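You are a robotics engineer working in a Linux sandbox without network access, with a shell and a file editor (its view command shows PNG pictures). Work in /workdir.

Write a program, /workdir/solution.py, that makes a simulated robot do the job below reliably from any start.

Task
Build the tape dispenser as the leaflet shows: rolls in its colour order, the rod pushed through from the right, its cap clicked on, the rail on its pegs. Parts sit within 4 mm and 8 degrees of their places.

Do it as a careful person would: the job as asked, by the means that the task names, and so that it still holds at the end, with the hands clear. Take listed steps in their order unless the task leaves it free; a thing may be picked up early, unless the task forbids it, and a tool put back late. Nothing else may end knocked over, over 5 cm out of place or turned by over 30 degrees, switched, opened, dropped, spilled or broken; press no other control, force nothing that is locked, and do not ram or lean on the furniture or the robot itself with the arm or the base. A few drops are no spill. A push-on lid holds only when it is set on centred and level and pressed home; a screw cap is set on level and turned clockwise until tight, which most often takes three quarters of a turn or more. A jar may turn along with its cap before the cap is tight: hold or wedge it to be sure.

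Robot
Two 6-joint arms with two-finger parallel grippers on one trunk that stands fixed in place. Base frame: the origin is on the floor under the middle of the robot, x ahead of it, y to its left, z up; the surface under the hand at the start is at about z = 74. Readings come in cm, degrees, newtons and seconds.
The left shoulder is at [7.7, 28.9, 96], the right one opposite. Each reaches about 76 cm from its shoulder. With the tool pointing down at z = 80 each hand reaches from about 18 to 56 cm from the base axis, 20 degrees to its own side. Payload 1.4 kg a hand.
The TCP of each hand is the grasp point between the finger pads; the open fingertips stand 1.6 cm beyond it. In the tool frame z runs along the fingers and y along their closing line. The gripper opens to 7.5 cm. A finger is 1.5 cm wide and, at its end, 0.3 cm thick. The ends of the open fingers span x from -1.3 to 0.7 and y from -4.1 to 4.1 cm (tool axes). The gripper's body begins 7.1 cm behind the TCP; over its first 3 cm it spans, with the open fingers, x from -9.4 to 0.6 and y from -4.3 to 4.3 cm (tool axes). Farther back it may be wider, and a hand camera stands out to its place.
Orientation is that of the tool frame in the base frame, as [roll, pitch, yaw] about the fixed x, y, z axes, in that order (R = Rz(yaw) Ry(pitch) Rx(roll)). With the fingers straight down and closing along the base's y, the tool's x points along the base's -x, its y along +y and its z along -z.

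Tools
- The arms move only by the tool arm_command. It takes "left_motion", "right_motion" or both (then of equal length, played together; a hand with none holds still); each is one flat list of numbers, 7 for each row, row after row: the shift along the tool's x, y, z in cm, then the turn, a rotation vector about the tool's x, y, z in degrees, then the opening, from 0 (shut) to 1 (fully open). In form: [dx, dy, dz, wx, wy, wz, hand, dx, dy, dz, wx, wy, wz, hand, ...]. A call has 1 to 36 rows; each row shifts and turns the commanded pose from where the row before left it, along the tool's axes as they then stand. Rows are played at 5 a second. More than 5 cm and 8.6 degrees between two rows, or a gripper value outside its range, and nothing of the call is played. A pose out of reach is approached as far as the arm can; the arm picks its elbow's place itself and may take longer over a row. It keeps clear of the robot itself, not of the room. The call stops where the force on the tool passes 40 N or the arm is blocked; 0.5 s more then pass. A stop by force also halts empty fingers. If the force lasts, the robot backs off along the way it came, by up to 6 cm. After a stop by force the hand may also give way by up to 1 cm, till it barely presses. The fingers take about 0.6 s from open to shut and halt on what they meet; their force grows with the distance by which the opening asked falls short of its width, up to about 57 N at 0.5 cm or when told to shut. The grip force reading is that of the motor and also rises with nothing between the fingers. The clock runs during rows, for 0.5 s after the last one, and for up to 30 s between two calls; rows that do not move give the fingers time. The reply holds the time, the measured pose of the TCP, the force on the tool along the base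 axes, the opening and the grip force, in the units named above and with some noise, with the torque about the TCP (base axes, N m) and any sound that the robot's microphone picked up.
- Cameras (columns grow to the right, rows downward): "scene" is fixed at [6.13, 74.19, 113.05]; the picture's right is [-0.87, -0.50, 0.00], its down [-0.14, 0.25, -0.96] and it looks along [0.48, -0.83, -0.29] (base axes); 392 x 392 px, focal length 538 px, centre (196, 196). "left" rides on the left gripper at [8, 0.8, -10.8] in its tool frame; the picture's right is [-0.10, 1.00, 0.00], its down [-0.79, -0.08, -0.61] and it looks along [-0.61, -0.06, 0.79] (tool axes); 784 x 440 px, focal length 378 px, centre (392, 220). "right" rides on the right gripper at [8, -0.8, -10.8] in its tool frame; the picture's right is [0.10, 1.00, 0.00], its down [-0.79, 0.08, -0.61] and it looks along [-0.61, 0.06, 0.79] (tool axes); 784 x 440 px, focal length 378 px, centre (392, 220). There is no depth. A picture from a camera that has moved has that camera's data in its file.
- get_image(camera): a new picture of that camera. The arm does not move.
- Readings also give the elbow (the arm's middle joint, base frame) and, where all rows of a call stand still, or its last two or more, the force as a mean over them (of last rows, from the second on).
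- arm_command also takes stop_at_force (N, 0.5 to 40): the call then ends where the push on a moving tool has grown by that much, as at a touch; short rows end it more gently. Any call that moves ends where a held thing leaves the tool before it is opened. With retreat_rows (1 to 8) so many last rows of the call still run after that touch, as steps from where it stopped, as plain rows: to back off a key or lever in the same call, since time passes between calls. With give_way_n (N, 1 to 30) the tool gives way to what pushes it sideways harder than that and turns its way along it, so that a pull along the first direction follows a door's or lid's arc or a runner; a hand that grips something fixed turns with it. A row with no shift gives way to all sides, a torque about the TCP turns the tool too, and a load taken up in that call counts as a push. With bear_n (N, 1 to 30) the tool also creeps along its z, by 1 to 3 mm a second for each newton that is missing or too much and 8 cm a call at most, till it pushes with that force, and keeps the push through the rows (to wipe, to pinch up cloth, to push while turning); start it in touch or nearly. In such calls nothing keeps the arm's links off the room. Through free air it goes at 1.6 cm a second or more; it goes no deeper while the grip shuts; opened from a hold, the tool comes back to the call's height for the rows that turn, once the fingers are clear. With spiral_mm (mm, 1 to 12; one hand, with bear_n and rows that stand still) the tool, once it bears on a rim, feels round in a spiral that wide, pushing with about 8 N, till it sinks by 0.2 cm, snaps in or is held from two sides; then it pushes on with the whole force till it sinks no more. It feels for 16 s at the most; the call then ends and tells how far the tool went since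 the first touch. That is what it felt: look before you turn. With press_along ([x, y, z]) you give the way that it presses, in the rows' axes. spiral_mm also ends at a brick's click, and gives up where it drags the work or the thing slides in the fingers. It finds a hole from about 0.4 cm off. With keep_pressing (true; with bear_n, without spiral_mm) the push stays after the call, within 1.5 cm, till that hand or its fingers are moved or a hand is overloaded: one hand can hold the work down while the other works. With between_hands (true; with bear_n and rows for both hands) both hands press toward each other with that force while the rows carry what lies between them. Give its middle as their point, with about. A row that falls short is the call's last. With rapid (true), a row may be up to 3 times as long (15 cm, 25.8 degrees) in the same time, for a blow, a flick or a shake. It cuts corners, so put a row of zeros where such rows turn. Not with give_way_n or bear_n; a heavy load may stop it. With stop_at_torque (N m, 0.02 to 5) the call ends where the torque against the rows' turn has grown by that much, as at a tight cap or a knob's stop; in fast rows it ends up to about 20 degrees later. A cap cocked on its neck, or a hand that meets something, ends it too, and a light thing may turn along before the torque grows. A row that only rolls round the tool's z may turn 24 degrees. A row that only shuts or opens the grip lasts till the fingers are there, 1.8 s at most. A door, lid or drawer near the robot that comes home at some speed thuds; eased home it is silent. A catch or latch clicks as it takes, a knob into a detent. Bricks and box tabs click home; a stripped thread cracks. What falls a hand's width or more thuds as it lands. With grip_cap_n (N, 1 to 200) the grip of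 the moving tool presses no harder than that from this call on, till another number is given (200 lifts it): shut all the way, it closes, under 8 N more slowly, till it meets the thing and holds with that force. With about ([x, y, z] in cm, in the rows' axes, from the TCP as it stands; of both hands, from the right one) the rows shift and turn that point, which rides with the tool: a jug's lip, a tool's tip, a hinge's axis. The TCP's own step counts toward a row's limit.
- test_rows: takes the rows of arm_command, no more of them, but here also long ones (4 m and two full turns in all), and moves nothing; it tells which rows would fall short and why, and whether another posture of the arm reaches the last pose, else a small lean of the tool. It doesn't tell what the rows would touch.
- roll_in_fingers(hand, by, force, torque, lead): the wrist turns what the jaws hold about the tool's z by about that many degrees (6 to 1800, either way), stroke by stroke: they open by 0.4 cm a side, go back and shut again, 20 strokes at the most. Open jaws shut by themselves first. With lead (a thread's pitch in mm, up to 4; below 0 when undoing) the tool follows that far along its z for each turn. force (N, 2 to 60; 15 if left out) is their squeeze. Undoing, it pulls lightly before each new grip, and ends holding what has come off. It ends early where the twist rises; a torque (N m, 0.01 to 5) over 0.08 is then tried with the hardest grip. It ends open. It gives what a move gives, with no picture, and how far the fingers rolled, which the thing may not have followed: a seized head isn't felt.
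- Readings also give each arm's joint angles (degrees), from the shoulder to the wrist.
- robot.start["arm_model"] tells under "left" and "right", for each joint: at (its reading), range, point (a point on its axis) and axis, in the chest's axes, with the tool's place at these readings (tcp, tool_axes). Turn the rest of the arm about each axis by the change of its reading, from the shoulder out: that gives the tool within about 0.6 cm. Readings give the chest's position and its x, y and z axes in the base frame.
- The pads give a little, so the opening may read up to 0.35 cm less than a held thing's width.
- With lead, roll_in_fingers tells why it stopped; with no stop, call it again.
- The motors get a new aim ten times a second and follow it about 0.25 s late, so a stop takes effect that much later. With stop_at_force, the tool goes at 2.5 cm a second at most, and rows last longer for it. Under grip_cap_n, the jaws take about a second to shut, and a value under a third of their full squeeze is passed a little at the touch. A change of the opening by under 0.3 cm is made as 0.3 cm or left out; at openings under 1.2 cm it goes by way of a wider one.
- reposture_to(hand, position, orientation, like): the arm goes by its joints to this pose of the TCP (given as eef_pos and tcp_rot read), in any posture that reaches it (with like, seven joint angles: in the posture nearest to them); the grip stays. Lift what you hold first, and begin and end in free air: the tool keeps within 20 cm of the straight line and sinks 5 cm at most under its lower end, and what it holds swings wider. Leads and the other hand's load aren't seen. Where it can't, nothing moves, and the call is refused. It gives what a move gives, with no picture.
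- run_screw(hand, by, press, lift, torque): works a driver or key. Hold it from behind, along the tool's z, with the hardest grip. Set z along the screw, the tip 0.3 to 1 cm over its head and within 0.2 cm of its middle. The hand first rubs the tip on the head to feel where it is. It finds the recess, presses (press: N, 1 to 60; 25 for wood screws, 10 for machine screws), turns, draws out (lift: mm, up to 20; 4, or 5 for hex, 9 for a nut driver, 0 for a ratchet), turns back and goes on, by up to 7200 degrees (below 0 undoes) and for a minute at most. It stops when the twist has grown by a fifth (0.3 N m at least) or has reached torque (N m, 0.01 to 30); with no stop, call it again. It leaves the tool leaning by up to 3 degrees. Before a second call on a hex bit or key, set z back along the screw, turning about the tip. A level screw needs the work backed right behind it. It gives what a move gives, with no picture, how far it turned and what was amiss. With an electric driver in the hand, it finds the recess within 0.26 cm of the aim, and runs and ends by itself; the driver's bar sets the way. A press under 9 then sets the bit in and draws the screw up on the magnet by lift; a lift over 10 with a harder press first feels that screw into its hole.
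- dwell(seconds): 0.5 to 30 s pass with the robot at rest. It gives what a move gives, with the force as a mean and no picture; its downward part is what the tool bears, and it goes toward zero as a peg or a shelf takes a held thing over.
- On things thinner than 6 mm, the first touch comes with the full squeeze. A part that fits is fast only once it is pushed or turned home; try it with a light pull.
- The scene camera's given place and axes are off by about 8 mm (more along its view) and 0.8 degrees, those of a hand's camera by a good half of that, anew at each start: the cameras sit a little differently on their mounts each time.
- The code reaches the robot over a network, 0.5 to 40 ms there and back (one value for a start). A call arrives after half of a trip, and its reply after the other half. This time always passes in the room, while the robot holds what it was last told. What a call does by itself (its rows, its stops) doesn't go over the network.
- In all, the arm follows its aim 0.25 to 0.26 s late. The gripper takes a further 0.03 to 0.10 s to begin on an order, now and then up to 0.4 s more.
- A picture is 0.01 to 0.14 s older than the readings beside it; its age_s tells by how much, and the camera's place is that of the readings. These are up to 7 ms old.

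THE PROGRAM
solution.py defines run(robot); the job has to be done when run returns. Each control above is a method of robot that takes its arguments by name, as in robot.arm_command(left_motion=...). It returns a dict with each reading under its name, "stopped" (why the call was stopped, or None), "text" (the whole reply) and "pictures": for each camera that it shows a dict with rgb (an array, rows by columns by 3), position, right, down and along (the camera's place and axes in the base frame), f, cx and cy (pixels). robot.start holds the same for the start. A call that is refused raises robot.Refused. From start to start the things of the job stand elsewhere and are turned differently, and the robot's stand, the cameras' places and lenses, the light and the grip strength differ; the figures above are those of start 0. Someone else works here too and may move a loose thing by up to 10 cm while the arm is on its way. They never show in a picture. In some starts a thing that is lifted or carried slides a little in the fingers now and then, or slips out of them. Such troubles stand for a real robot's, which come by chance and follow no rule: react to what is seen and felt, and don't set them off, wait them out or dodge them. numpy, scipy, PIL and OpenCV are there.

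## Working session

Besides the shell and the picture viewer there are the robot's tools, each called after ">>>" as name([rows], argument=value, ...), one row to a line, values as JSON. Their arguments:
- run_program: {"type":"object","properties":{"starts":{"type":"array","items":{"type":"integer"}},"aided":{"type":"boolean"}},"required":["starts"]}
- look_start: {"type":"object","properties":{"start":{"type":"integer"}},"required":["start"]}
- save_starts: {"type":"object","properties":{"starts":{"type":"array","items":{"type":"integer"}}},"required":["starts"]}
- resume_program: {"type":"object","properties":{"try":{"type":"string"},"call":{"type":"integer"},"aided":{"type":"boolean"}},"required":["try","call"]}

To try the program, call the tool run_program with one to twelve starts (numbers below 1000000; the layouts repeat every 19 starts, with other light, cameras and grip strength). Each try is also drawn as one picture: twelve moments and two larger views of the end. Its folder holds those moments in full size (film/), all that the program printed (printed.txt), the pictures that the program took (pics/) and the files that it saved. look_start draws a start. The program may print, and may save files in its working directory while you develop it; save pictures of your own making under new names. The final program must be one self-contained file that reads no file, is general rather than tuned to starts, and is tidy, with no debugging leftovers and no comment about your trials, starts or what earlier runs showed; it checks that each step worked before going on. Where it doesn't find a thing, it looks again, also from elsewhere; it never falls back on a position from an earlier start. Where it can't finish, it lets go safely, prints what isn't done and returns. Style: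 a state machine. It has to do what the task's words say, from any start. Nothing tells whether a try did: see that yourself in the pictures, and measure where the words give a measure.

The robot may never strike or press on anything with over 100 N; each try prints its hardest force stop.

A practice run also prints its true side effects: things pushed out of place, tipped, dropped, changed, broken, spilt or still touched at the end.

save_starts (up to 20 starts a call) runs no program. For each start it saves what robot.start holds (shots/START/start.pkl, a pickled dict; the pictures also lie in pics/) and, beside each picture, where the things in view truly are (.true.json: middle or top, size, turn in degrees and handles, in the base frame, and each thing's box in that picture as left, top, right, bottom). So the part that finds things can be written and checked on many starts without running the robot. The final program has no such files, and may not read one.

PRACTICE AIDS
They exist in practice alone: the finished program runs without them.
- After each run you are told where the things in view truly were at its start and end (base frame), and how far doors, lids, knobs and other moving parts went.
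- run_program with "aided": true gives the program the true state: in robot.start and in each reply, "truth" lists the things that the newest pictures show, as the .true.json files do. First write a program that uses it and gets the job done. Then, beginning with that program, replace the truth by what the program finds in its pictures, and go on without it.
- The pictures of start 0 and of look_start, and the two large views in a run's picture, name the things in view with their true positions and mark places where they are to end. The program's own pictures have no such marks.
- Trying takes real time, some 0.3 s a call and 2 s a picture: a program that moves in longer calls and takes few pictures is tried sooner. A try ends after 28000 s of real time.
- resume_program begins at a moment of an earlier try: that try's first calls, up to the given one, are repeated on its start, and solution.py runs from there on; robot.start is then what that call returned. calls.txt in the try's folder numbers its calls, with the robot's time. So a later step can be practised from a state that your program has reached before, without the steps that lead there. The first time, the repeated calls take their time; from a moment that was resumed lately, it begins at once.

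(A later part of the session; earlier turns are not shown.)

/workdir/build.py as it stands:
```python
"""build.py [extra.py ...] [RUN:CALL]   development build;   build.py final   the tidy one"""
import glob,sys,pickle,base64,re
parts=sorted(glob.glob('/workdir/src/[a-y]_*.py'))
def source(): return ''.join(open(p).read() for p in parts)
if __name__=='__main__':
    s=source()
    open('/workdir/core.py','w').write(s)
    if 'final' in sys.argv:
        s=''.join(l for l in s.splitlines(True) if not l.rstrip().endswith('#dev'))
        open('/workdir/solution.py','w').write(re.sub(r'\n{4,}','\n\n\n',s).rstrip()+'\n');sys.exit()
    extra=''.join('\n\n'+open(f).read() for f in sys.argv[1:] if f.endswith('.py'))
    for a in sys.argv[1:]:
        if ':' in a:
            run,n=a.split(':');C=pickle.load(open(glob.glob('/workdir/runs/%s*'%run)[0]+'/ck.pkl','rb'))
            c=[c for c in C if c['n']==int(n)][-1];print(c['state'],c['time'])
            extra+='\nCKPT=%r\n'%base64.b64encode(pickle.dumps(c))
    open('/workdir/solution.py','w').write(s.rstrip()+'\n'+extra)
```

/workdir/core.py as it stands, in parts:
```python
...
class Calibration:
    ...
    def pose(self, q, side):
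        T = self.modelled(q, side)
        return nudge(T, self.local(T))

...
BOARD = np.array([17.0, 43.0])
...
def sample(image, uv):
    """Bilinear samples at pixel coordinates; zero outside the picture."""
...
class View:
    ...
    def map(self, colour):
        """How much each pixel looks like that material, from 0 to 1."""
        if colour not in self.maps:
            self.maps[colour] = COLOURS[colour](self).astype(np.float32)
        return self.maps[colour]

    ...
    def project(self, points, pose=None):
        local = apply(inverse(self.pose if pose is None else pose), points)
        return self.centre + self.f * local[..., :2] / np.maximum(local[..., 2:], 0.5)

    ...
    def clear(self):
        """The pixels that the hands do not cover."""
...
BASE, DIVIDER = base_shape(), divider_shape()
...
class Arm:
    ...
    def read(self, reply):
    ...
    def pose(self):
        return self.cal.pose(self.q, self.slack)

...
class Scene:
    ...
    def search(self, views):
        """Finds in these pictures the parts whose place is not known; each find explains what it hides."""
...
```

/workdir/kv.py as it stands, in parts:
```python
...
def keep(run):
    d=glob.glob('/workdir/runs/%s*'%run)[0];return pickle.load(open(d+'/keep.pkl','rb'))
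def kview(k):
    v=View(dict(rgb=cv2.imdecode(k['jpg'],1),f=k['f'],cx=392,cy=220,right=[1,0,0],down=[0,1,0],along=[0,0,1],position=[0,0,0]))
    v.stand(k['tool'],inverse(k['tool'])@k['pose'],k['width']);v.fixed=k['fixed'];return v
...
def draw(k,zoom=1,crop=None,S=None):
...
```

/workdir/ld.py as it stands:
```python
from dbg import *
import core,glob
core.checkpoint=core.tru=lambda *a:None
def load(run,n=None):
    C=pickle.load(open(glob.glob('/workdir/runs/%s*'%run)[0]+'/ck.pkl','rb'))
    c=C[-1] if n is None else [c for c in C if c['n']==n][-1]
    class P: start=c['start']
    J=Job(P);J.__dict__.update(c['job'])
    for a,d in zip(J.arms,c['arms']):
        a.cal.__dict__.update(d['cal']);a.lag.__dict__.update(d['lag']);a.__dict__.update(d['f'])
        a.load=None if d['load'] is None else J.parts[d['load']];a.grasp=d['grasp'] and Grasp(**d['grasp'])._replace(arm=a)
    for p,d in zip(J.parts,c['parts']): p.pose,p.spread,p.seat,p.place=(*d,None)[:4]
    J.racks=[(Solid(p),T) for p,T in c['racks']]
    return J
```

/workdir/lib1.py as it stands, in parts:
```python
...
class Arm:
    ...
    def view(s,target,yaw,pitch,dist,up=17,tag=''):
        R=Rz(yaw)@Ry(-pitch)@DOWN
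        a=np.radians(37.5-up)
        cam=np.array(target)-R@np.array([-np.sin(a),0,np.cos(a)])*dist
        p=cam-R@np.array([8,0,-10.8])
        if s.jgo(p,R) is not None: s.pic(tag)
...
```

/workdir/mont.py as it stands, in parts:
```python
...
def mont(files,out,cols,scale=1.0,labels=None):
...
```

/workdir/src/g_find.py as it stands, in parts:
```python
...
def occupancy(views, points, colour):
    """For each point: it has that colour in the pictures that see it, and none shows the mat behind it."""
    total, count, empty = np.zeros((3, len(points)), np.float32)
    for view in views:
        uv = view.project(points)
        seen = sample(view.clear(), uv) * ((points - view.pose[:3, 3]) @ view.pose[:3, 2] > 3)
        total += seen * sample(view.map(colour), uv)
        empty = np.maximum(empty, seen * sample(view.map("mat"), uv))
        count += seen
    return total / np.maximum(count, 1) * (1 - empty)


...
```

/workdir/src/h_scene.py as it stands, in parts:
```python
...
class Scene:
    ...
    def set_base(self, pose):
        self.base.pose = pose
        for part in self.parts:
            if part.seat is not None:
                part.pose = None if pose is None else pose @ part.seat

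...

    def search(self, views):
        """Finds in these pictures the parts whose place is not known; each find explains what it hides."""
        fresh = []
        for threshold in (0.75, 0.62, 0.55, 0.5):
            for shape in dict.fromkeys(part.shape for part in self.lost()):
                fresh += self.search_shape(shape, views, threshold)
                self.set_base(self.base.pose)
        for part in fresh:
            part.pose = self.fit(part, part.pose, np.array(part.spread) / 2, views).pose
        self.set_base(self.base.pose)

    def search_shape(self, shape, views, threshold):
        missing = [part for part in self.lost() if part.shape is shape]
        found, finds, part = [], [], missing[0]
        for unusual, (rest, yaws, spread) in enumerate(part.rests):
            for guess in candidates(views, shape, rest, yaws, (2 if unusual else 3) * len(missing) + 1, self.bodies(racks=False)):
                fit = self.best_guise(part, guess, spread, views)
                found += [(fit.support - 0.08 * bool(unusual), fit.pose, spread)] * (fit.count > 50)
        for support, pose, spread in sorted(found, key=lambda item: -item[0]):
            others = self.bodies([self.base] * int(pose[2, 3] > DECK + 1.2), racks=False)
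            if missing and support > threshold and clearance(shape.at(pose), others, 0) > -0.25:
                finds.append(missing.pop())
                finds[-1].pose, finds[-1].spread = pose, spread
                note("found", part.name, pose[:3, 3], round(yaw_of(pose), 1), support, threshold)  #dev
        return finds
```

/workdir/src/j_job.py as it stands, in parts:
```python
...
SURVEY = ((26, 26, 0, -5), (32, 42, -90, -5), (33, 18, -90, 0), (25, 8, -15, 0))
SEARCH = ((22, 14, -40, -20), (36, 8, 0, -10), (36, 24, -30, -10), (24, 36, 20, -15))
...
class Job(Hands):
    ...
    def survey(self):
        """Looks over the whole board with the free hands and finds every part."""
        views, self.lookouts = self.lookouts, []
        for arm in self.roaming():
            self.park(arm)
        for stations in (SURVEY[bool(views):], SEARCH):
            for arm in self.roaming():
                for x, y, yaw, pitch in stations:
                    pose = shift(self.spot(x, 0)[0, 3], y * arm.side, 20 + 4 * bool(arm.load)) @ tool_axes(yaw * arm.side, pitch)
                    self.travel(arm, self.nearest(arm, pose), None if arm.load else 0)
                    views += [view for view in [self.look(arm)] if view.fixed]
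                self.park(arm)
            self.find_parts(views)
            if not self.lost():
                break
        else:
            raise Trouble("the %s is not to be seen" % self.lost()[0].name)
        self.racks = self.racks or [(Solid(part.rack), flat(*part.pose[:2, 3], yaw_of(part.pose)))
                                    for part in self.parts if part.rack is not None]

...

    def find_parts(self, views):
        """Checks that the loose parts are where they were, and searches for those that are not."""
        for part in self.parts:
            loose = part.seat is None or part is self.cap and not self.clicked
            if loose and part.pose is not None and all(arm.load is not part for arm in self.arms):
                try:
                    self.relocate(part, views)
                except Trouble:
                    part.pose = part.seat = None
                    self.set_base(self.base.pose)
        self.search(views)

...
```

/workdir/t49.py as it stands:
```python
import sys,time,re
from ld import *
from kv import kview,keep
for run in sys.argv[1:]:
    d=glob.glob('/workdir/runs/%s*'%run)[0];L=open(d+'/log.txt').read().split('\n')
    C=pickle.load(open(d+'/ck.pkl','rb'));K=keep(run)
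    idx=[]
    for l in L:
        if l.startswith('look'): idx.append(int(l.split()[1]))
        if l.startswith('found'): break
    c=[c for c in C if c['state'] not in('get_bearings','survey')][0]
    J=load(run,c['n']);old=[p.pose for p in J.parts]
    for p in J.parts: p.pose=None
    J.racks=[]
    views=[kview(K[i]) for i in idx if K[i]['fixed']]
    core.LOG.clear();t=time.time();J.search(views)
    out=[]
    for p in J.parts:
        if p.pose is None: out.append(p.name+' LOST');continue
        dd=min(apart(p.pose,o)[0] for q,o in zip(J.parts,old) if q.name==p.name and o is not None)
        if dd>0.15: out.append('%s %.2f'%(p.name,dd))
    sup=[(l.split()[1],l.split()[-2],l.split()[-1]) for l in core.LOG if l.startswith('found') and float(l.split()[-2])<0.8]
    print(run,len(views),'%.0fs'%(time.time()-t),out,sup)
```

```bash
cd /workdir && for r in 049_start21 049_start36 050_start40; do echo $r; grep -E '^found divider|^==' runs/$r/log.txt | head -11; done; cat src/d_fit.py
```

```text
049_start21
== get_bearings call 0 t 0.00
== survey call 4 t 8.20
found divider [ 7.99 18.49  3.7 ] -0.10 0.78 0.75
found divider [ 8.01 22.5   3.69] 0.20 0.77 0.75
found divider [ 7.89 26.42  3.69] 0.50 0.76 0.75
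found divider [ 7.96 30.47  3.69] 0.50 0.89 0.62
found divider [ 7.14 25.89  3.7 ] 1.90 0.55 0.50
found divider [ 7.99 34.51  3.7 ] 0.20 0.91 0.75
found divider [ 7.98 38.48  3.7 ] 0.40 0.77 0.62
== place_base call 38 t 85.80
== place_base call 52 t 111.70
049_start36
== get_bearings call 0 t 0.00
== survey call 4 t 4.90
found divider [ 7.95 18.5   3.7 ] -0.30 0.82 0.75
found divider [ 7.94 22.48  3.7 ] 0.10 0.74 0.62
found divider [ 7.97 34.51  3.7 ] -0.00 0.72 0.62
found divider [ 7.97 30.48  3.69] 0.10 0.70 0.62
found divider [ 7.94 26.46  3.68] 0.10 0.67 0.62
found divider [ 7.98 38.5   3.68] 0.30 0.75 0.62
== place_base call 38 t 84.50
== place_base call 52 t 113.30
== place_base call 70 t 152.30
050_start40
== get_bearings call 0 t 0.00
== survey call 4 t 5.70
found divider [ 8.   18.49  3.7 ] -0.00 0.78 0.75
found divider [ 7.82 22.35  3.69] 0.50 0.79 0.62
found divider [ 7.93 26.44  3.7 ] 0.50 0.74 0.62
found divider [ 7.96 30.47  3.7 ] 0.50 0.73 0.62
found divider [ 8.   34.51  3.7 ] 0.50 0.65 0.62
== recover call 38 t 82.00
== survey call 38 t 82.00
found divider [ 7.97 38.48  3.7 ] 0.30 0.68 0.62
== read_leaflet call 56 t 126.60
# ---------------------------------------------------------------- fitting outlines

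def along_path(points, spacing):
    """Evenly spaced points of a polyline, with its direction at each."""
    points = np.asarray(points, float)
    steps = np.diff(points, axis=0)
    lengths = np.maximum(np.linalg.norm(steps, axis=1), 1e-9)
    ends = np.cumsum(lengths)
    count = max(int(ends[-1] / spacing), 1)
    at = (np.arange(count) + 0.5) * ends[-1] / count
    i = np.searchsorted(ends, at)
    directions = steps[i] / lengths[i, None]
    return points[i + 1] - directions * (ends[i] - at)[:, None], directions


def closed(points):
    return np.vstack([points, points[:1]])


class Shape:
    """A rigid part: convex bodies, and borders of its faces that show as edges.

    A border is a polyline and its face's normal; the face lies to the left of it. The colour
    is one for all, or one for each outlined body.
    """

    def __init__(self, colour, bodies, outlined=(), borders=(), spacing=0.3):
        self.colours, self.spacing = (colour,) if isinstance(colour, str) else colour, spacing
        self.solids = [Solid(points) for points in bodies]
        self.outlined = [self.solids[i] for i in outlined]
        self.points = np.vstack([solid.points for solid in self.solids])
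        self.borders = np.zeros((0, 4, 3))
        for path, normal in borders:
            points, directions = along_path(path, spacing)
            normals = np.tile(np.asarray(normal, float), (len(points), 1))
            self.borders = np.vstack([self.borders, np.stack([points, directions, np.cross(normals, directions), normals], 1)])

    def at(self, pose):
        return [(solid, pose) for solid in self.solids]

    def edges(self, view, pose, others):
        """Visible edge points in the part's frame, their outward picture normals, and their body (-1 on borders)."""
        eye = apply(inverse(pose), view.pose[:3, 3])
        sight = eye - self.borders[:, 0]
        facing = (sight * self.borders[:, 3]).sum(1) > 0.15 * np.linalg.norm(sight, axis=1)
        rows = [self.borders[facing, :3]]
        for solid in self.outlined:
            hull = cv2.convexHull(view.project(apply(pose, solid.points)).astype(np.float32), returnPoints=False).ravel()
            points, directions = along_path(closed(solid.points[hull]), self.spacing)
            rows.append(np.stack([points, directions, solid.centre - points], 1))
        points, directions, inward = np.vstack(rows).transpose(1, 0, 2)
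        body = np.repeat(np.arange(len(rows)) - 1, [len(row) for row in rows])
        uv, ahead, within = (view.project(apply(pose, points + 0.01 * d)) for d in (0, directions, inward))
        normals = (ahead - uv)[:, ::-1] * [1, -1]
        normals /= np.maximum(np.linalg.norm(normals, axis=1, keepdims=True), 1e-9)
        normals *= -np.sign(((within - uv) * normals).sum(1, keepdims=True))
        keep = view.inside(uv, 6) & (apply(inverse(view.pose) @ pose, points)[:, 2] > 2)
        if "steel" in self.colours:   # its underside mirrors the mat
            keep &= (body != self.colours.index("steel")) | (points * (1, 0, 1) @ pose[2, :3] > -0.2)
        if keep.any():
            world = apply(pose, points[keep])
            keep[keep] = ~view.hidden(world, others) & ~view.hidden(world, self.at(pose), -0.03, fingers=False)
        return points[keep], normals[keep], body[keep]


def edge_candidates(view, colours, uv, normals, body, reach):
    """Offsets along the normals at which the picture has an edge of that material, and their scores."""
    t = np.arange(-reach - 4, reach + 5)
    line = uv[:, None] + t[:, None] * normals[:, None]
    beside = 1.2 * normals[:, None, ::-1] * [1, -1]
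    rgb = sum(sample(view.rgb, line + k * beside) for k in (-1, 0, 1)) / 3
    material = np.choose(body.clip(0, len(colours) - 1)[:, None], [sample(view.map(c), line) for c in colours])
    material = np.maximum(material, 0.25 * sample(view.map("glare"), line))

    def moved(values, *offsets):
        return sum(values[:, 4 + k:len(t) - 4 + k] for k in offsets) / len(offsets)

    slope = np.zeros(rgb.shape[:2])
    slope[:, 1:-1] = np.linalg.norm(rgb[:, 2:] - rgb[:, :-2], axis=2)
    before, here, after = (moved(slope, k) for k in (-1, 0, 1))
    step = np.linalg.norm(moved(rgb, 2, 3) - moved(rgb, -2, -3), axis=2)
    contrast = np.minimum(2 * here, step) / (moved(rgb, 0).mean(2) + 40)
    score = contrast ** 2 / (contrast ** 2 + 0.2 ** 2) * (0.15 + 0.85 * moved(material, -3, -4))
    score *= 1 - 0.5 * (body >= 0)[:, None] * moved(material, 3, 4)
    score *= (here >= before) & (here > after) & view.inside(line[:, 4:-4], 5)
    return t[4:-4] + 0.5 * (after - before) / np.maximum(2 * here - before - after, 1e-6).clip(np.abs(after - before)), score


class Fit:
    """The pose at which a shape's edges match the pictures best, near an expected pose.

    The spread holds the expected error along (cm) and about (degrees) the shape's own axes through the pivot.
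    """

    def __init__(self, shape, expected, spread, views, others=(), pivot=(0, 0, 0)):
        self.shape, self.views, self.others, self.pivot = shape, views, others, np.array(pivot, float)
        self.scale = np.r_[spread[:3], np.radians(spread[3:])]
        self.pose, self.state = expected, np.zeros(6)
        self.support, self.count, self.error = 0.0, 0, np.asarray(spread, float)
        if self.measure(None):
            self.guess()
            self.refine((3, 2))
        if self.measure(6):
            self.refine((2, 1.3, 1))
        if self.measure(4):
            self.refine((1, 0.8, 0.8))
            self.judge()

    def measure(self, reach):
        found = []
        for view in self.views:
            points, normals, body = self.shape.edges(view, self.pose, self.others)
            if len(points):
                T = inverse(view.pose) @ self.pose
                local = apply(T, points)
                pull = np.c_[normals, -(normals * local[:, :2]).sum(1) / local[:, 2]] * view.f / local[:, 2:] @ T[:3, :3]
                J = np.c_[pull, np.cross(points - self.pivot, pull)] * self.scale
                found.append((view, view.project(apply(self.pose, points)), normals, body, J))
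        if sum(len(f[1]) for f in found) < 8:
            return False
        self.J, self.step = np.vstack([f[4] for f in found]), np.zeros(6)
        self.reach = reach or int(np.clip(2.5 * np.percentile(np.linalg.norm(self.J, axis=1), 80), 6, 45))
        candidates = [edge_candidates(f[0], self.shape.colours, *f[1:4], self.reach) for f in found]
        self.offsets, self.scores = (np.vstack(c) for c in zip(*candidates))
        return True

    def guess(self):
        """Random search over the whole spread, narrowing round the best matches."""
        random, few = np.random.default_rng(0), slice(None, None, 1 + len(self.J) // 250)
        J, scores, rows = self.J[few], self.scores[few], np.arange(len(self.J[few]))
        best, width = np.zeros((1, 6)), 1.2
        for blur in (self.reach / 7, self.reach / 12, self.reach / 20, 0):
            blur = max(blur, 1.2)
            shifts = np.arange(-int(2.5 * blur), int(2.5 * blur) + 1)
            padded = np.pad(scores, ((0, 0), (len(shifts), len(shifts))))
            profile = np.max([np.roll(padded, k, 1) * np.exp(-0.5 * (k / blur) ** 2) for k in shifts], axis=0)
            tried = np.vstack([best, best[random.integers(len(best), size=1500)] + width * random.normal(size=(1500, 6))])
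            tried *= self.scale > 0
            columns = np.rint(tried @ J.T + self.reach + len(shifts)).astype(int).clip(0, profile.shape[1] - 1)
            merit = profile[rows, columns].mean(1) - 0.006 * (tried ** 2).sum(1)
            best, width = tried[np.argsort(-merit)[:12]], width / 2.5
        self.step = best[0]

    def matches(self, width):
        misses = self.offsets - (self.J @ self.step)[:, None]
        value = self.scores * np.exp(-0.5 * (misses / width) ** 2)
        rows, best = np.arange(len(value)), value.argmax(1)
        return self.offsets[rows, best], value[rows, best]

    def refine(self, widths):
        for width in widths:
            targets, weights = self.matches(width)
            weighted = self.J.T * weights * 0.5
            self.information = weighted @ self.J + np.eye(6)
            self.step = np.linalg.solve(self.information, weighted @ targets - self.state)
        move = self.step * self.scale
        self.pose = self.pose @ frame(turn(move[3:]), move[:3] + self.pivot) @ shift(*-self.pivot)
        self.state = self.state + self.step

    def judge(self):
        self.count, self.support = len(self.J), float((self.matches(1.2)[1] > 0.2).mean())
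        error = np.sqrt(np.diag(np.linalg.inv(self.information))) * self.scale
        self.error = np.r_[error[:3], np.degrees(error[3:])]
```

```bash
cd /workdir && cat > t50.py <<'E'
import sys,time,re
from ld import *
from kv import kview,keep,draw
run=sys.argv[1]
d=glob.glob('/workdir/runs/%s*'%run)[0];L=open(d+'/log.txt').read().split('\n')
C=pickle.load(open(d+'/ck.pkl','rb'));K=keep(run)
idx=[]
for l in L:
    if l.startswith('look'): idx.append(int(l.split()[1]))
    if l.startswith('found'): break
c=[c for c in C if c['state'] not in('get_bearings','survey')][0]
J=load(run,c['n'])
for p in J.parts: p.pose=None
J.racks=[]
idx=[i for i in idx if K[i]['fixed']]
views=[kview(K[i]) for i in idx]
cand=core.candidates
def c2(views,shape,rest,yaws,count,taken):
    f=cand(views,shape,rest,yaws,count,taken)
    if shape is DIVIDER and len(yaws)==1: print('cands',[tuple(T[:2,3]) for T in f])
    return f
core.candidates=c2
J.search(views)
print('\n'.join(l for l in core.LOG if 'divider' in l))
mont([draw(K[i],S=J) for i in idx],'/workdir/v/a.png',2,1.0,idx)
E
python3 t50.py 049_start36 | sed 's/np.float64//g'
```

```text
cands [((8.0), (18.5)), ((-1.5), (-42.5)), ((7.5), (22.5)), ((0.5), (-42.5)), ((-3.5), (-42.5)), ((2.5), (-42.5)), ((7.5), (26.5)), ((8.0), (38.5)), ((5.0), (-42.5)), ((11.0), (-42.5)), ((8.0), (34.5)), ((7.0), (-42.5)), ((13.0), (-42.5)), ((9.0), (-42.5)), ((8.0), (31.0)), ((5.5), (18.5)), ((6.0), (40.0)), ((10.0), (18.5)), ((-5.5), (-40.0))]
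cands [((-1.5), (-42.5)), ((7.5), (22.5)), ((0.5), (-42.5)), ((-3.5), (-42.5)), ((2.5), (-42.5)), ((7.5), (26.5)), ((8.0), (38.5)), ((5.0), (-42.5)), ((11.0), (-42.5)), ((8.0), (34.5)), ((7.0), (-42.5)), ((13.0), (-42.5)), ((9.0), (-42.5)), ((8.0), (31.0)), ((6.0), (40.0)), ((-5.5), (-40.0))]
cands [((-1.5), (-42.5)), ((0.5), (-42.5)), ((-3.5), (-42.5)), ((2.5), (-42.5))]
cands [((-1.5), (-42.5)), ((0.5), (-42.5)), ((-3.5), (-42.5)), ((2.5), (-42.5))]
found divider [ 7.95 18.5   3.7 ] -0.30 0.82 0.75
found divider [ 7.94 22.48  3.7 ] 0.10 0.74 0.62
found divider [ 7.97 34.51  3.7 ] -0.00 0.72 0.62
found divider [ 7.97 30.48  3.69] 0.10 0.70 0.62
found divider [ 7.94 26.46  3.68] 0.10 0.67 0.62
```

View /workdir/v/a.png

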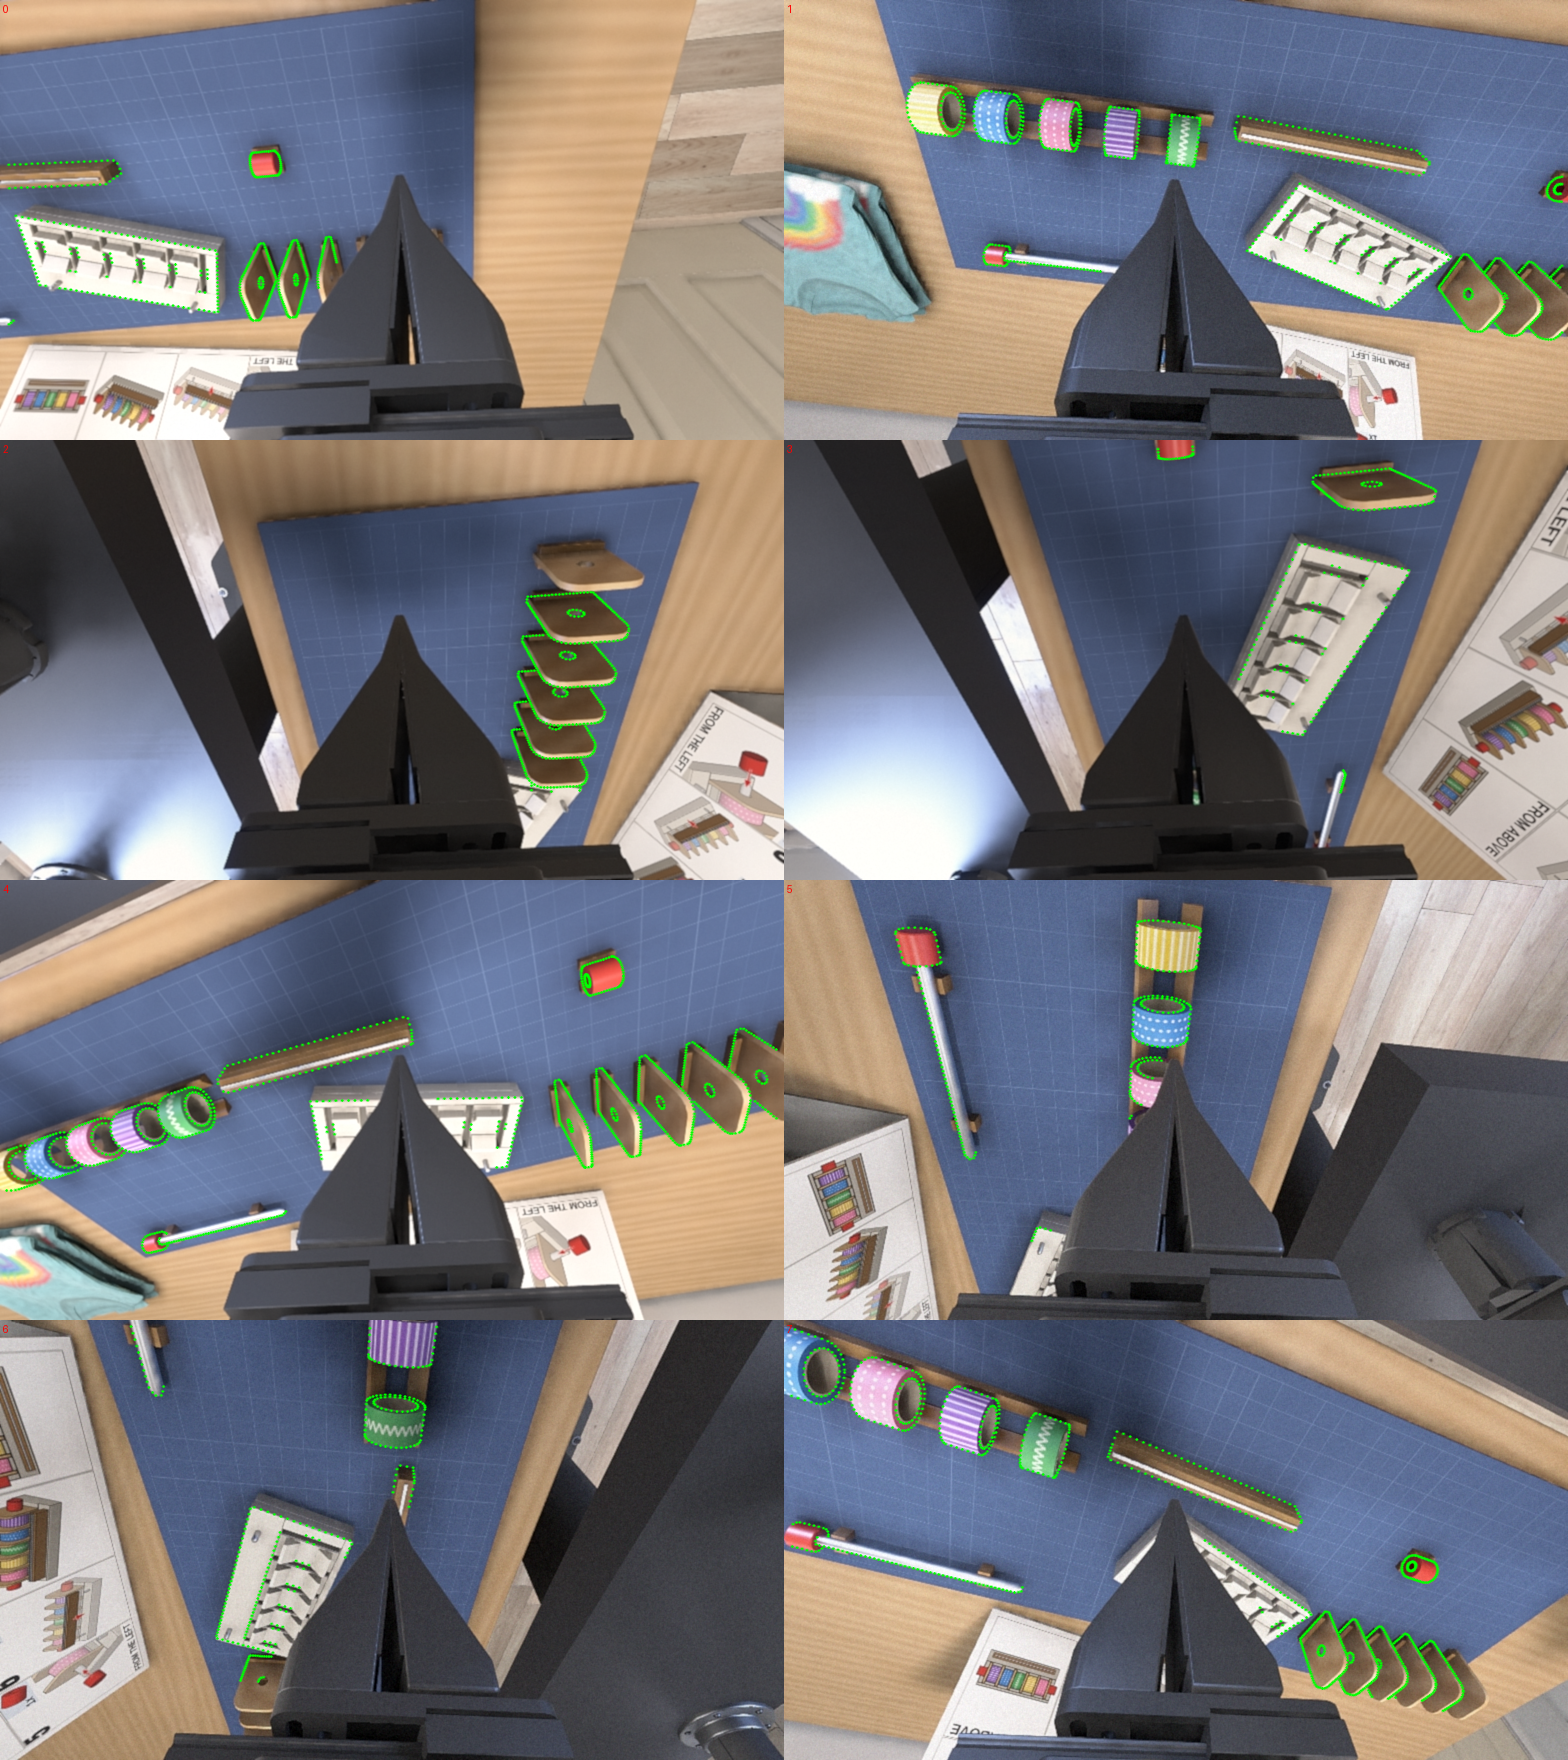

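```bash
cd /workdir && python3 - <<'E'
import re
p='src/g_find.py';s=open(p).read()
s=s.replace('''        uv = view.project(points)
        seen = sample(view.clear(), uv) * ((points - view.pose[:3, 3]) @ view.pose[:3, 2] > 3)
        total += seen * sample(view.map(colour), uv)
''','''        uv, eye = view.project(points), view.pose[:3, 3]
        seen = sample(view.clear(), uv) * ((points - eye) @ view.pose[:3, 2] > 3)
        behind = eye + (points - eye) * eye[2] / np.maximum(eye[2] - points[:, 2:], 0.1)
        like_table = (colour == "wood") & (np.abs(behind[:, :2]) > BOARD).any(1)
        total += seen * sample(view.map(colour), uv) * (1 - 0.4 * like_table)
''')
open(p,'w').write(s)
p='src/h_scene.py';s=open(p).read()
s=s.replace('''    def search(self, views):
        """Finds in these pictures the parts whose place is not known; each find explains what it hides."""
        fresh = []
        for threshold in (0.75, 0.62, 0.55, 0.5):
''','''    def search(self, views, least):
        """Finds in these pictures the parts whose place is not known; each find explains what it hides."""
        fresh = []
        for threshold in (0.75, 0.64, 0.6, least, least):
''')
s=s.replace("(2 if unusual else 3) * len(missing) + 1,","(2 if unusual else 6) + 2 * len(missing),")
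open(p,'w').write(s)
p='src/j_job.py';s=open(p).read()
s=s.replace("for stations in (SURVEY[bool(views):], SEARCH):","for stations, least in ((SURVEY[bool(views):], 0.6), (SEARCH, 0.5)):")
s=s.replace("            self.find_parts(views)\n","            self.check_parts(views)\n            self.search(views, least)\n")
s=s.replace('''    def find_parts(self, views):
        """Checks that the loose parts are where they were, and searches for those that are not."""''','''    def check_parts(self, views):
        """Forgets the place of every loose part that is not where it was."""''')
s=s.replace('''                    self.set_base(self.base.pose)
        self.search(views)
''','''                    self.set_base(self.base.pose)
''')
open(p,'w').write(s)
E
sed -i 's/J.search(views)/J.search(views,0.6)/' t49.py t50.py
python3 build.py xdev.py && python3 t49.py 049_start21 049_start24 049_start33 049_start36 050_start40 050_start43 050_start51 050_start52; grep -l "not where it was" runs/*/log.txt
```

```text
049_start21 7 15s ['divider LOST'] [('pink', '0.76', '0.75'), ('divider', '0.78', '0.75'), ('divider', '0.77', '0.75'), ('divider', '0.76', '0.75'), ('blue', '0.70', '0.64'), ('divider', '0.72', '0.64')]
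049_start24 8 16s [] [('yellow', '0.65', '0.64'), ('blue', '0.71', '0.64'), ('divider', '0.77', '0.64'), ('divider', '0.74', '0.64'), ('divider', '0.66', '0.64'), ('divider', '0.64', '0.64'), ('divider', '0.70', '0.60')]
049_start33 8 19s [] [('divider', '0.79', '0.75'), ('pink', '0.73', '0.64'), ('divider', '0.73', '0.64'), ('divider', '0.71', '0.64'), ('divider', '0.71', '0.64'), ('divider', '0.68', '0.64'), ('yellow', '0.64', '0.60'), ('blue', '0.63', '0.60'), ('divider', '0.73', '0.60')]
049_start36 8 17s [] [('yellow', '0.75', '0.64'), ('blue', '0.73', '0.64'), ('divider', '0.76', '0.64'), ('divider', '0.72', '0.64'), ('divider', '0.70', '0.64'), ('divider', '0.67', '0.64'), ('divider', '0.69', '0.60')]
050_start40 7 17s ['divider LOST'] [('pink', '0.76', '0.75'), ('divider', '0.78', '0.75'), ('blue', '0.70', '0.64'), ('divider', '0.79', '0.64'), ('divider', '0.73', '0.64'), ('divider', '0.73', '0.64'), ('divider', '0.65', '0.64')]
050_start43 8 20s [] [('divider', '0.79', '0.75'), ('pink', '0.78', '0.64'), ('divider', '0.76', '0.64'), ('divider', '0.71', '0.64'), ('divider', '0.70', '0.64'), ('blue', '0.61', '0.60'), ('divider', '0.65', '0.60'), ('divider', '0.64', '0.60'), ('yellow', '0.66', '0.60')]
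050_start51 8 17s [] [('rail', '0.79', '0.75'), ('pink', '0.73', '0.64'), ('blue', '0.75', '0.64'), ('divider', '0.75', '0.64'), ('divider', '0.66', '0.64'), ('divider', '0.65', '0.64'), ('divider', '0.64', '0.64'), ('divider', '0.73', '0.60'), ('divider', '0.69', '0.60')]
050_start52 8 16s [] [('divider', '0.78', '0.75'), ('pink', '0.77', '0.64'), ('blue', '0.69', '0.64'), ('divider', '0.77', '0.64'), ('divider', '0.74', '0.64'), ('divider', '0.71', '0.64'), ('divider', '0.69', '0.64'), ('divider', '0.68', '0.64')]
runs/021_start11/log.txt
runs/024_start11/log.txt
runs/036_start0/log.txt
runs/036_start17/log.txt
runs/036_start7/log.txt
runs/049_start21/log.txt
```

```bash
cd /workdir && python3 t50.py 050_start40 | sed 's/np.float64//g'; grep -B3 "not where it was" runs/049_start21/log.txt runs/036_start{0,17,7}/log.txt | cut -c1-200
```

```text
cands [((7.5), (18.5)), ((7.5), (22.5)), ((8.0), (26.5)), ((5.5), (18.5)), ((8.5), (30.5)), ((9.5), (18.5)), ((9.5), (23.0)), ((8.5), (34.5)), ((5.5), (22.0)), ((7.5), (37.5)), ((6.0), (25.5)), ((6.5), (29.5)), ((10.5), (36.5)), ((14.0), (42.0)), ((10.5), (34.5)), ((13.0), (23.5)), ((11.0), (42.0)), ((6.5), (33.0))]
cands [((7.5), (22.5)), ((8.0), (26.5)), ((8.5), (19.0)), ((8.5), (30.5)), ((9.5), (23.0)), ((8.5), (34.5)), ((5.5), (22.0)), ((7.5), (37.5)), ((6.0), (25.5)), ((6.5), (29.5)), ((10.5), (36.5)), ((14.0), (42.0)), ((10.5), (34.5)), ((13.0), (23.5)), ((11.0), (42.0)), ((6.5), (33.0))]
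cands [((8.5), (19.0)), ((8.0), (23.0)), ((7.5), (29.5)), ((8.5), (27.0)), ((6.5), (25.5)), ((7.5), (37.5)), ((11.0), (23.5)), ((7.5), (33.5))]
cands [((8.5), (19.0)), ((8.0), (23.0)), ((7.5), (29.5)), ((8.5), (27.0)), ((6.5), (25.5)), ((7.5), (37.5)), ((11.0), (23.5)), ((7.5), (33.5))]
cands [((8.5), (19.0)), ((8.0), (23.0)), ((7.5), (29.5)), ((8.5), (27.0)), ((6.5), (25.5)), ((7.5), (37.5)), ((11.0), (23.5)), ((7.5), (33.5))]
found divider [ 8.   18.49  3.7 ] -0.00 0.78 0.75
found divider [ 7.97 22.48  3.7 ] 0.30 0.79 0.64
found divider [ 7.96 30.47  3.7 ] 0.50 0.73 0.64
found divider [ 7.93 26.45  3.7 ] 0.50 0.73 0.64
found divider [ 8.   34.51  3.7 ] 0.50 0.65 0.64
runs/049_start21/log.txt-look 118 left True [-0.07 -0.38  0.11] 955.30
runs/049_start21/log.txt-track [ 0.03 -0.15  0.13] 1.00 99 0.0/0.97 -1.2/1.00 -4.6/0.50 0.3/0.61 1.2/0.57 0.3/0.90
runs/049_start21/log.txt-relocate cap [-0.05 -0.3   0.04  0.76 -0.06 -0.07] 0.00 116
runs/049_start21/log.txt:TROUBLE click_cap the cap is not where it was
--
runs/049_start21/log.txt-look 128 left True [-0.08 -0.35  0.14] 1027.30
runs/049_start21/log.txt-track [-0.03 -0.21  0.08] 0.99 98 -0.3/0.97 -0.7/0.97 1.3/0.83 -0.7/0.00 -1.8/0.00 0.0/0.00
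runs/049_start21/log.txt-relocate cap [-0.02 -0.24  0.04  0.4  -0.03 -0.05] 0.00 116
runs/049_start21/log.txt:TROUBLE click_cap the cap is not where it was
--
runs/049_start21/log.txt-look 138 left True [-0.09 -0.3   0.13] 1099.60
runs/049_start21/log.txt-track [-0.02 -0.2   0.16] 0.99 98 -0.3/0.98 -0.7/0.97 1.0/0.80 -1.5/0.00 0.9/0.50 0.2/0.68
runs/049_start21/log.txt-relocate cap [ 0.05  0.54 -0.09 -0.45  0.03  0.04] 0.00 116
runs/049_start21/log.txt:TROUBLE click_cap the cap is not where it was
--
runs/049_start21/log.txt-look 148 left True [-0.05 -0.25  0.11] 1171.80
runs/049_start21/log.txt-track [-0.03 -0.2   0.11] 0.98 97 -0.3/0.97 -0.5/0.97 1.8/0.79 -1.4/0.00 1.8/0.67 0.0/0.00
runs/049_start21/log.txt-relocate cap [ 0.03  0.53 -0.09 -0.2   0.02  0.04] 0.00 116
runs/049_start21/log.txt:TROUBLE click_cap the cap is not where it was
--
runs/049_start21/log.txt-look 158 left True [-0.08 -0.2   0.09] 1244.00
runs/049_start21/log.txt-track [-0.01 -0.08  0.12] 0.87 101 4.6/0.98 0.2/1.00 0.6/0.59 -0.7/0.00 1.0/0.64 0.0/0.00
runs/049_start21/log.txt-relocate cap [ 0.03  0.38 -0.07 -0.26  0.02 -0.09] 0.05 116
runs/049_start21/log.txt:TROUBLE click_cap the cap is not where it was
--
runs/036_start0/log.txt-look 83 right True [-0.05 -0.04  0.05] 699.80
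runs/036_start0/log.txt-track [-0.02  0.23 -0.05] 1.00 110 2.0/0.00 0.7/0.07 4.7/0.00 -1.9/0.39 -3.1/1.00 -0.2/0.91
runs/036_start0/log.txt-relocate rod [ 0.07 -0.05 -0.03  0.03 -0.01  0.14] 0.05 88
runs/036_start0/log.txt:TROUBLE home_rod the rod is not where it was
--
runs/036_start0/log.txt-look 92 right True [-0.05 -0.02  0.05] 751.00
runs/036_start0/log.txt-track [-0.01  0.23 -0.1 ] 1.00 110 2.9/0.00 0.5/0.00 5.3/0.00 -1.7/0.70 -3.3/0.98 0.5/0.00
runs/036_start0/log.txt-relocate rod [ 0.06  0.06  0.01 -0.01 -0.01  0.13] 0.06 88
runs/036_start0/log.txt:TROUBLE home_rod the rod is not where it was
--
runs/036_start17/log.txt-look 70 right True [ 0.1  -0.02 -0.04] 591.80
runs/036_start17/log.txt-track [-0.06  0.01 -0.04] 0.98 118 -0.4/0.71 -0.0/0.60 -0.0/0.92 0.0/0.00 -0.1/0.97 -0.8/0.83
runs/036_start17/log.txt-relocate rod [ 0.19 -0.07 -0.08  0.03 -0.   -0.13] 0.12 216
runs/036_start17/log.txt:TROUBLE home_rod the rod is not where it was
--
runs/036_start17/log.txt-look 79 right True [ 0.11 -0.   -0.03] 650.60
runs/036_start17/log.txt-track [-0.09  0.    0.21] 1.00 104 0.0/0.00 -0.3/0.86 0.0/0.00 0.0/0.00 -0.0/0.97 -0.7/0.87
runs/036_start17/log.txt-relocate rod [ 0.24 -0.05 -0.16 -0.01 -0.   -0.07] 0.19 217
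runs/036_start17/log.txt:TROUBLE home_rod the rod is not where it was
--
runs/036_start17/log.txt-look 88 right True [ 0.06 -0.01 -0.02] 703.00
runs/036_start17/log.txt-track [-0.11  0.01 -0.  ] 0.96 92 0.0/0.00 0.0/0.00 0.0/0.00 0.0/0.00 0.0/1.00 -0.7/0.82
runs/036_start17/log.txt-relocate rod [ 0.15  0.01 -0.02 -0.02 -0.   -0.31] 0.10 215
runs/036_start17/log.txt:TROUBLE home_rod the rod is not where it was
--
runs/036_start7/log.txt-look 81 right True [-0.08 -0.01 -0.03] 705.50
runs/036_start7/log.txt-track [-0.08  0.16  0.12] 1.00 80 0.1/0.00 0.0/0.00 0.0/0.31 0.0/0.00 1.7/0.00 0.8/0.98
runs/036_start7/log.txt-relocate rod [ 0.23  0.02 -0.12  0.06  0.    0.15] 0.37 91
runs/036_start7/log.txt:TROUBLE home_rod the rod is not where it was
--
runs/036_start7/log.txt-look 90 right True [-0.09  0.01 -0.01] 757.70
runs/036_start7/log.txt-track [-0.08  0.15  0.11] 1.00 74 0.0/0.00 0.0/0.00 0.1/0.08 0.0/0.00 1.8/0.00 0.5/0.98
runs/036_start7/log.txt-relocate rod [ 0.24  0.02 -0.1   0.05  0.    0.23] 0.38 92
runs/036_start7/log.txt:TROUBLE home_rod the rod is not where it was
```

View /workdir/v/a.png

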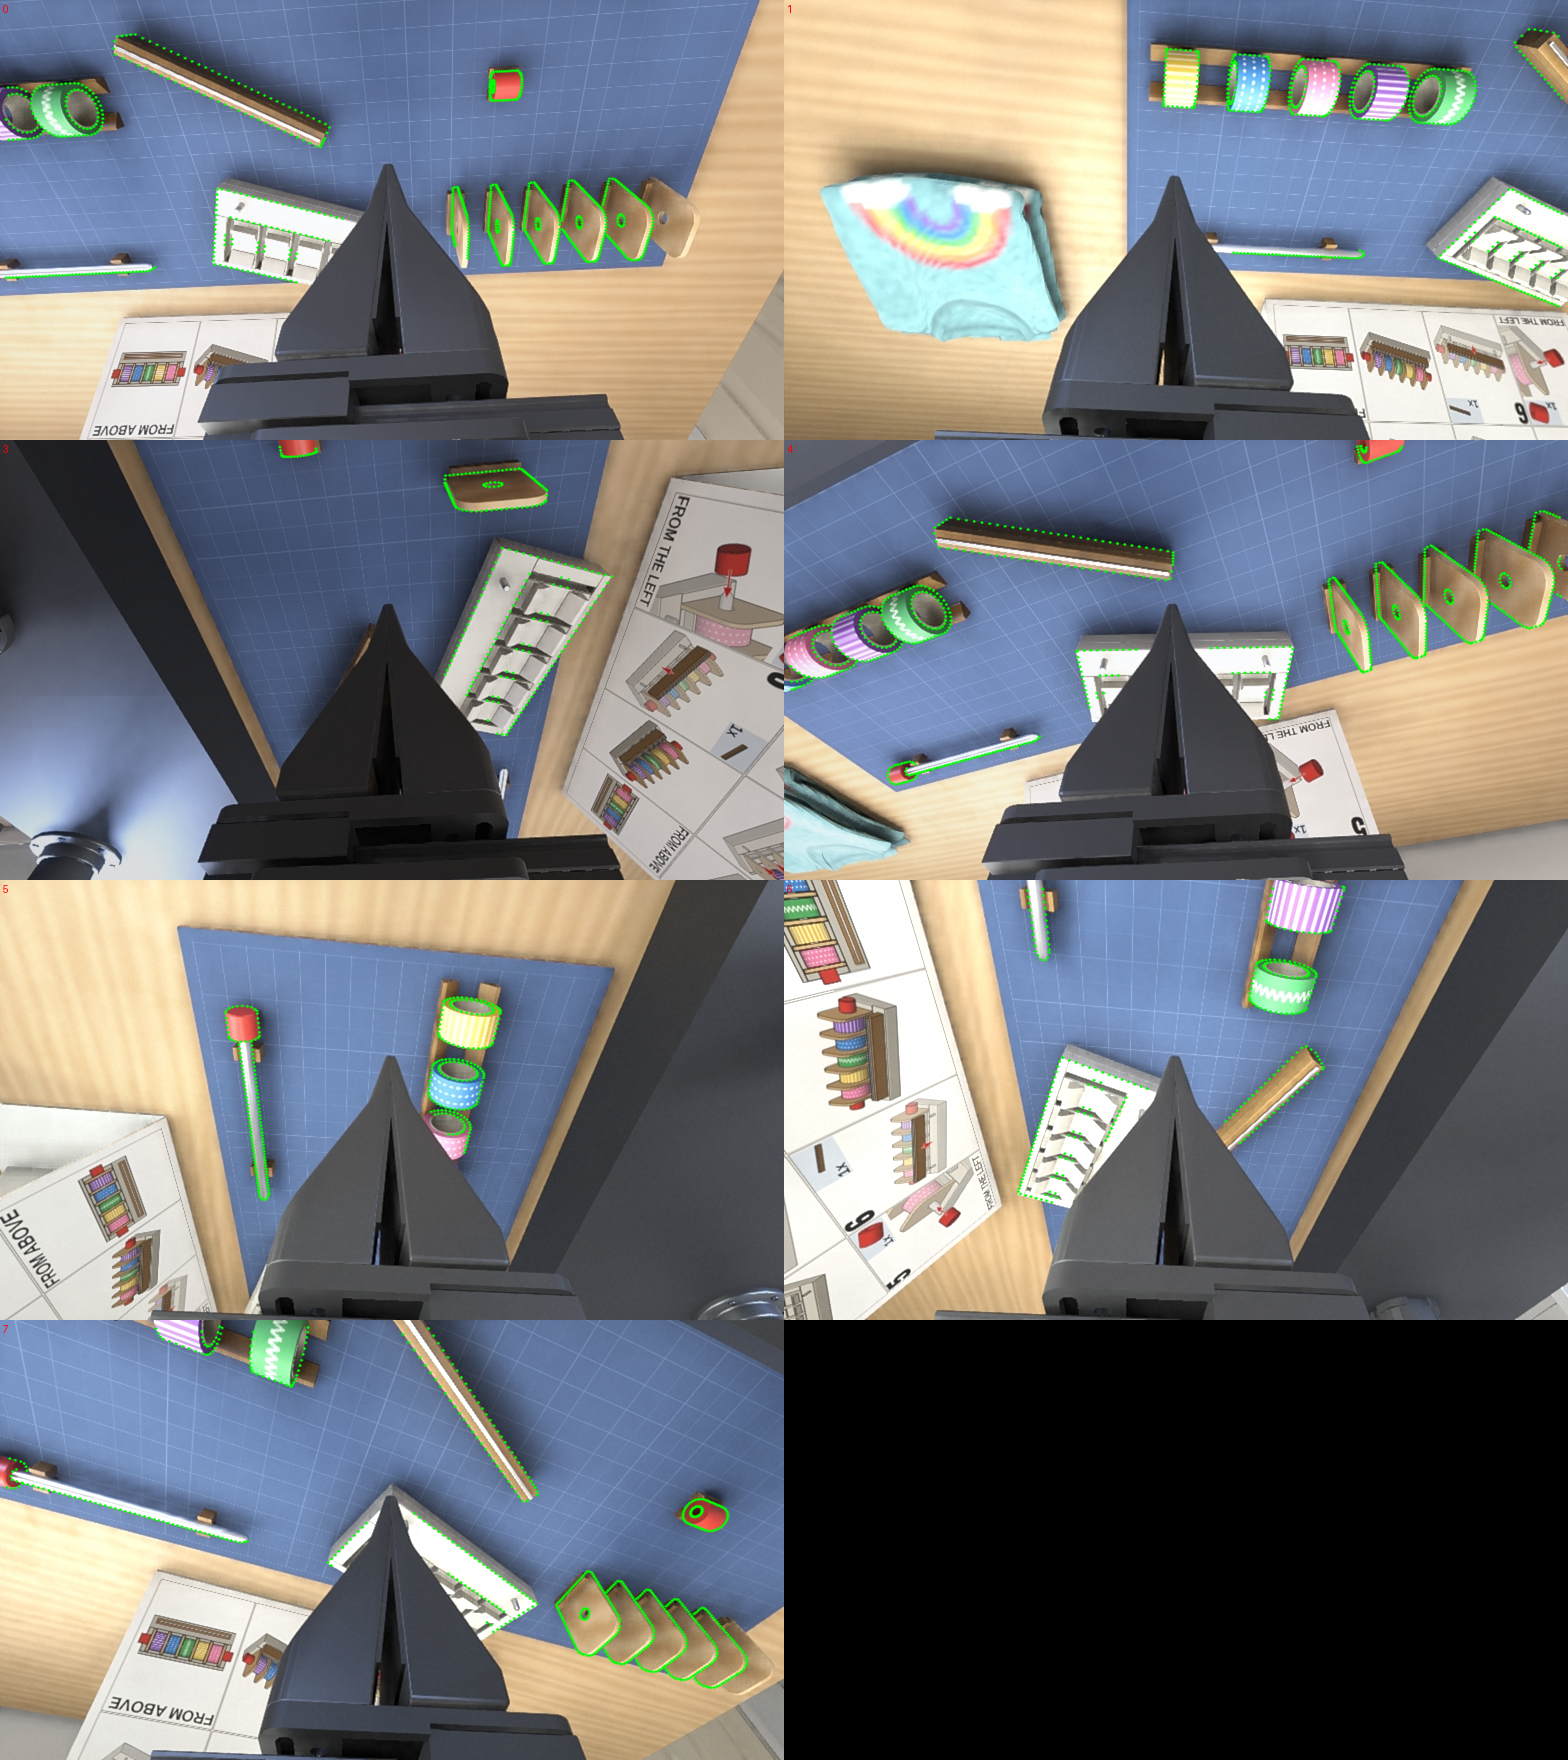

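```bash
cd /workdir && grep -E "^look" runs/050_start40/log.txt | head -24 | cut -c1-80; grep -c False runs/049*/log.txt runs/050*/log.txt; grep -E "^look.*False" runs/049*/log.txt runs/050*/log.txt | cut -c1-100; python3 kv.py 050_start40 2 0.8 2 8 9 10 11 17 raw
```

```text
look 0 left True [ 0.03 -0.08  0.01] 1.40
look 1 right True [ 0.02 -0.09 -0.  ] 5.70
look 2 left False [ 0.03 -0.08  0.01] 14.70
look 3 left True [ 0.01 -0.01  0.03] 17.50
look 4 left True [ 0.07  0.05 -0.03] 22.00
look 5 right True [-0.   -0.06  0.03] 28.20
look 6 right True [ 0.   -0.08 -0.03] 31.90
look 7 right True [-0.02 -0.05 -0.04] 36.40
look 8 left True [-0.01  0.02 -0.  ] 53.50
look 9 left True [0.02 0.03 0.07] 56.50
look 10 left True [-0.04 -0.08 -0.  ] 59.40
look 11 left True [ 0.02 -0.11 -0.12] 63.00
look 12 right True [ 0.   -0.02 -0.03] 69.20
look 13 right True [0.03 0.02 0.05] 72.30
look 14 right True [0.04 0.02 0.03] 74.80
look 15 right True [ 0.06 -0.02 -0.04] 78.20
look 16 left True [ 0.03 -0.06 -0.  ] 87.70
look 17 left True [-0.03 -0.04 -0.01] 93.00
look 18 left True [-0.01  0.01  0.08] 95.90
look 19 left True [ 0.02 -0.03  0.02] 100.40
look 20 right True [ 0.01 -0.   -0.01] 106.80
look 21 right True [ 0.   -0.    0.03] 112.10
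look 22 right True [-0.02 -0.08  0.03] 115.80
look 23 right True [-0.05 -0.04 -0.1 ] 120.30
runs/049_start21/log.txt:11
runs/049_start24/log.txt:0
runs/049_start33/log.txt:0
runs/049_start36/log.txt:9
runs/050_start40/log.txt:2
runs/050_start43/log.txt:10
runs/050_start51/log.txt:9
runs/050_start52/log.txt:10
runs/049_start21/log.txt:look 2 left False [ 0.03 -0.08  0.01] 17.20
runs/050_start40/log.txt:look 2 left False [ 0.03 -0.08  0.01] 14.70
runs/050_start40/log.txt:look 24 right False [-0.05 -0.04 -0.1 ] 133.90
runs/050_start43/log.txt:look 8 right False [-0.02  0.01 -0.03] 59.30
runs/050_start51/log.txt:look 8 right False [-0.01 -0.12 -0.1 ] 57.80
runs/050_start52/log.txt:look 8 right False [ 0.03 -0.01 -0.03] 55.00
```

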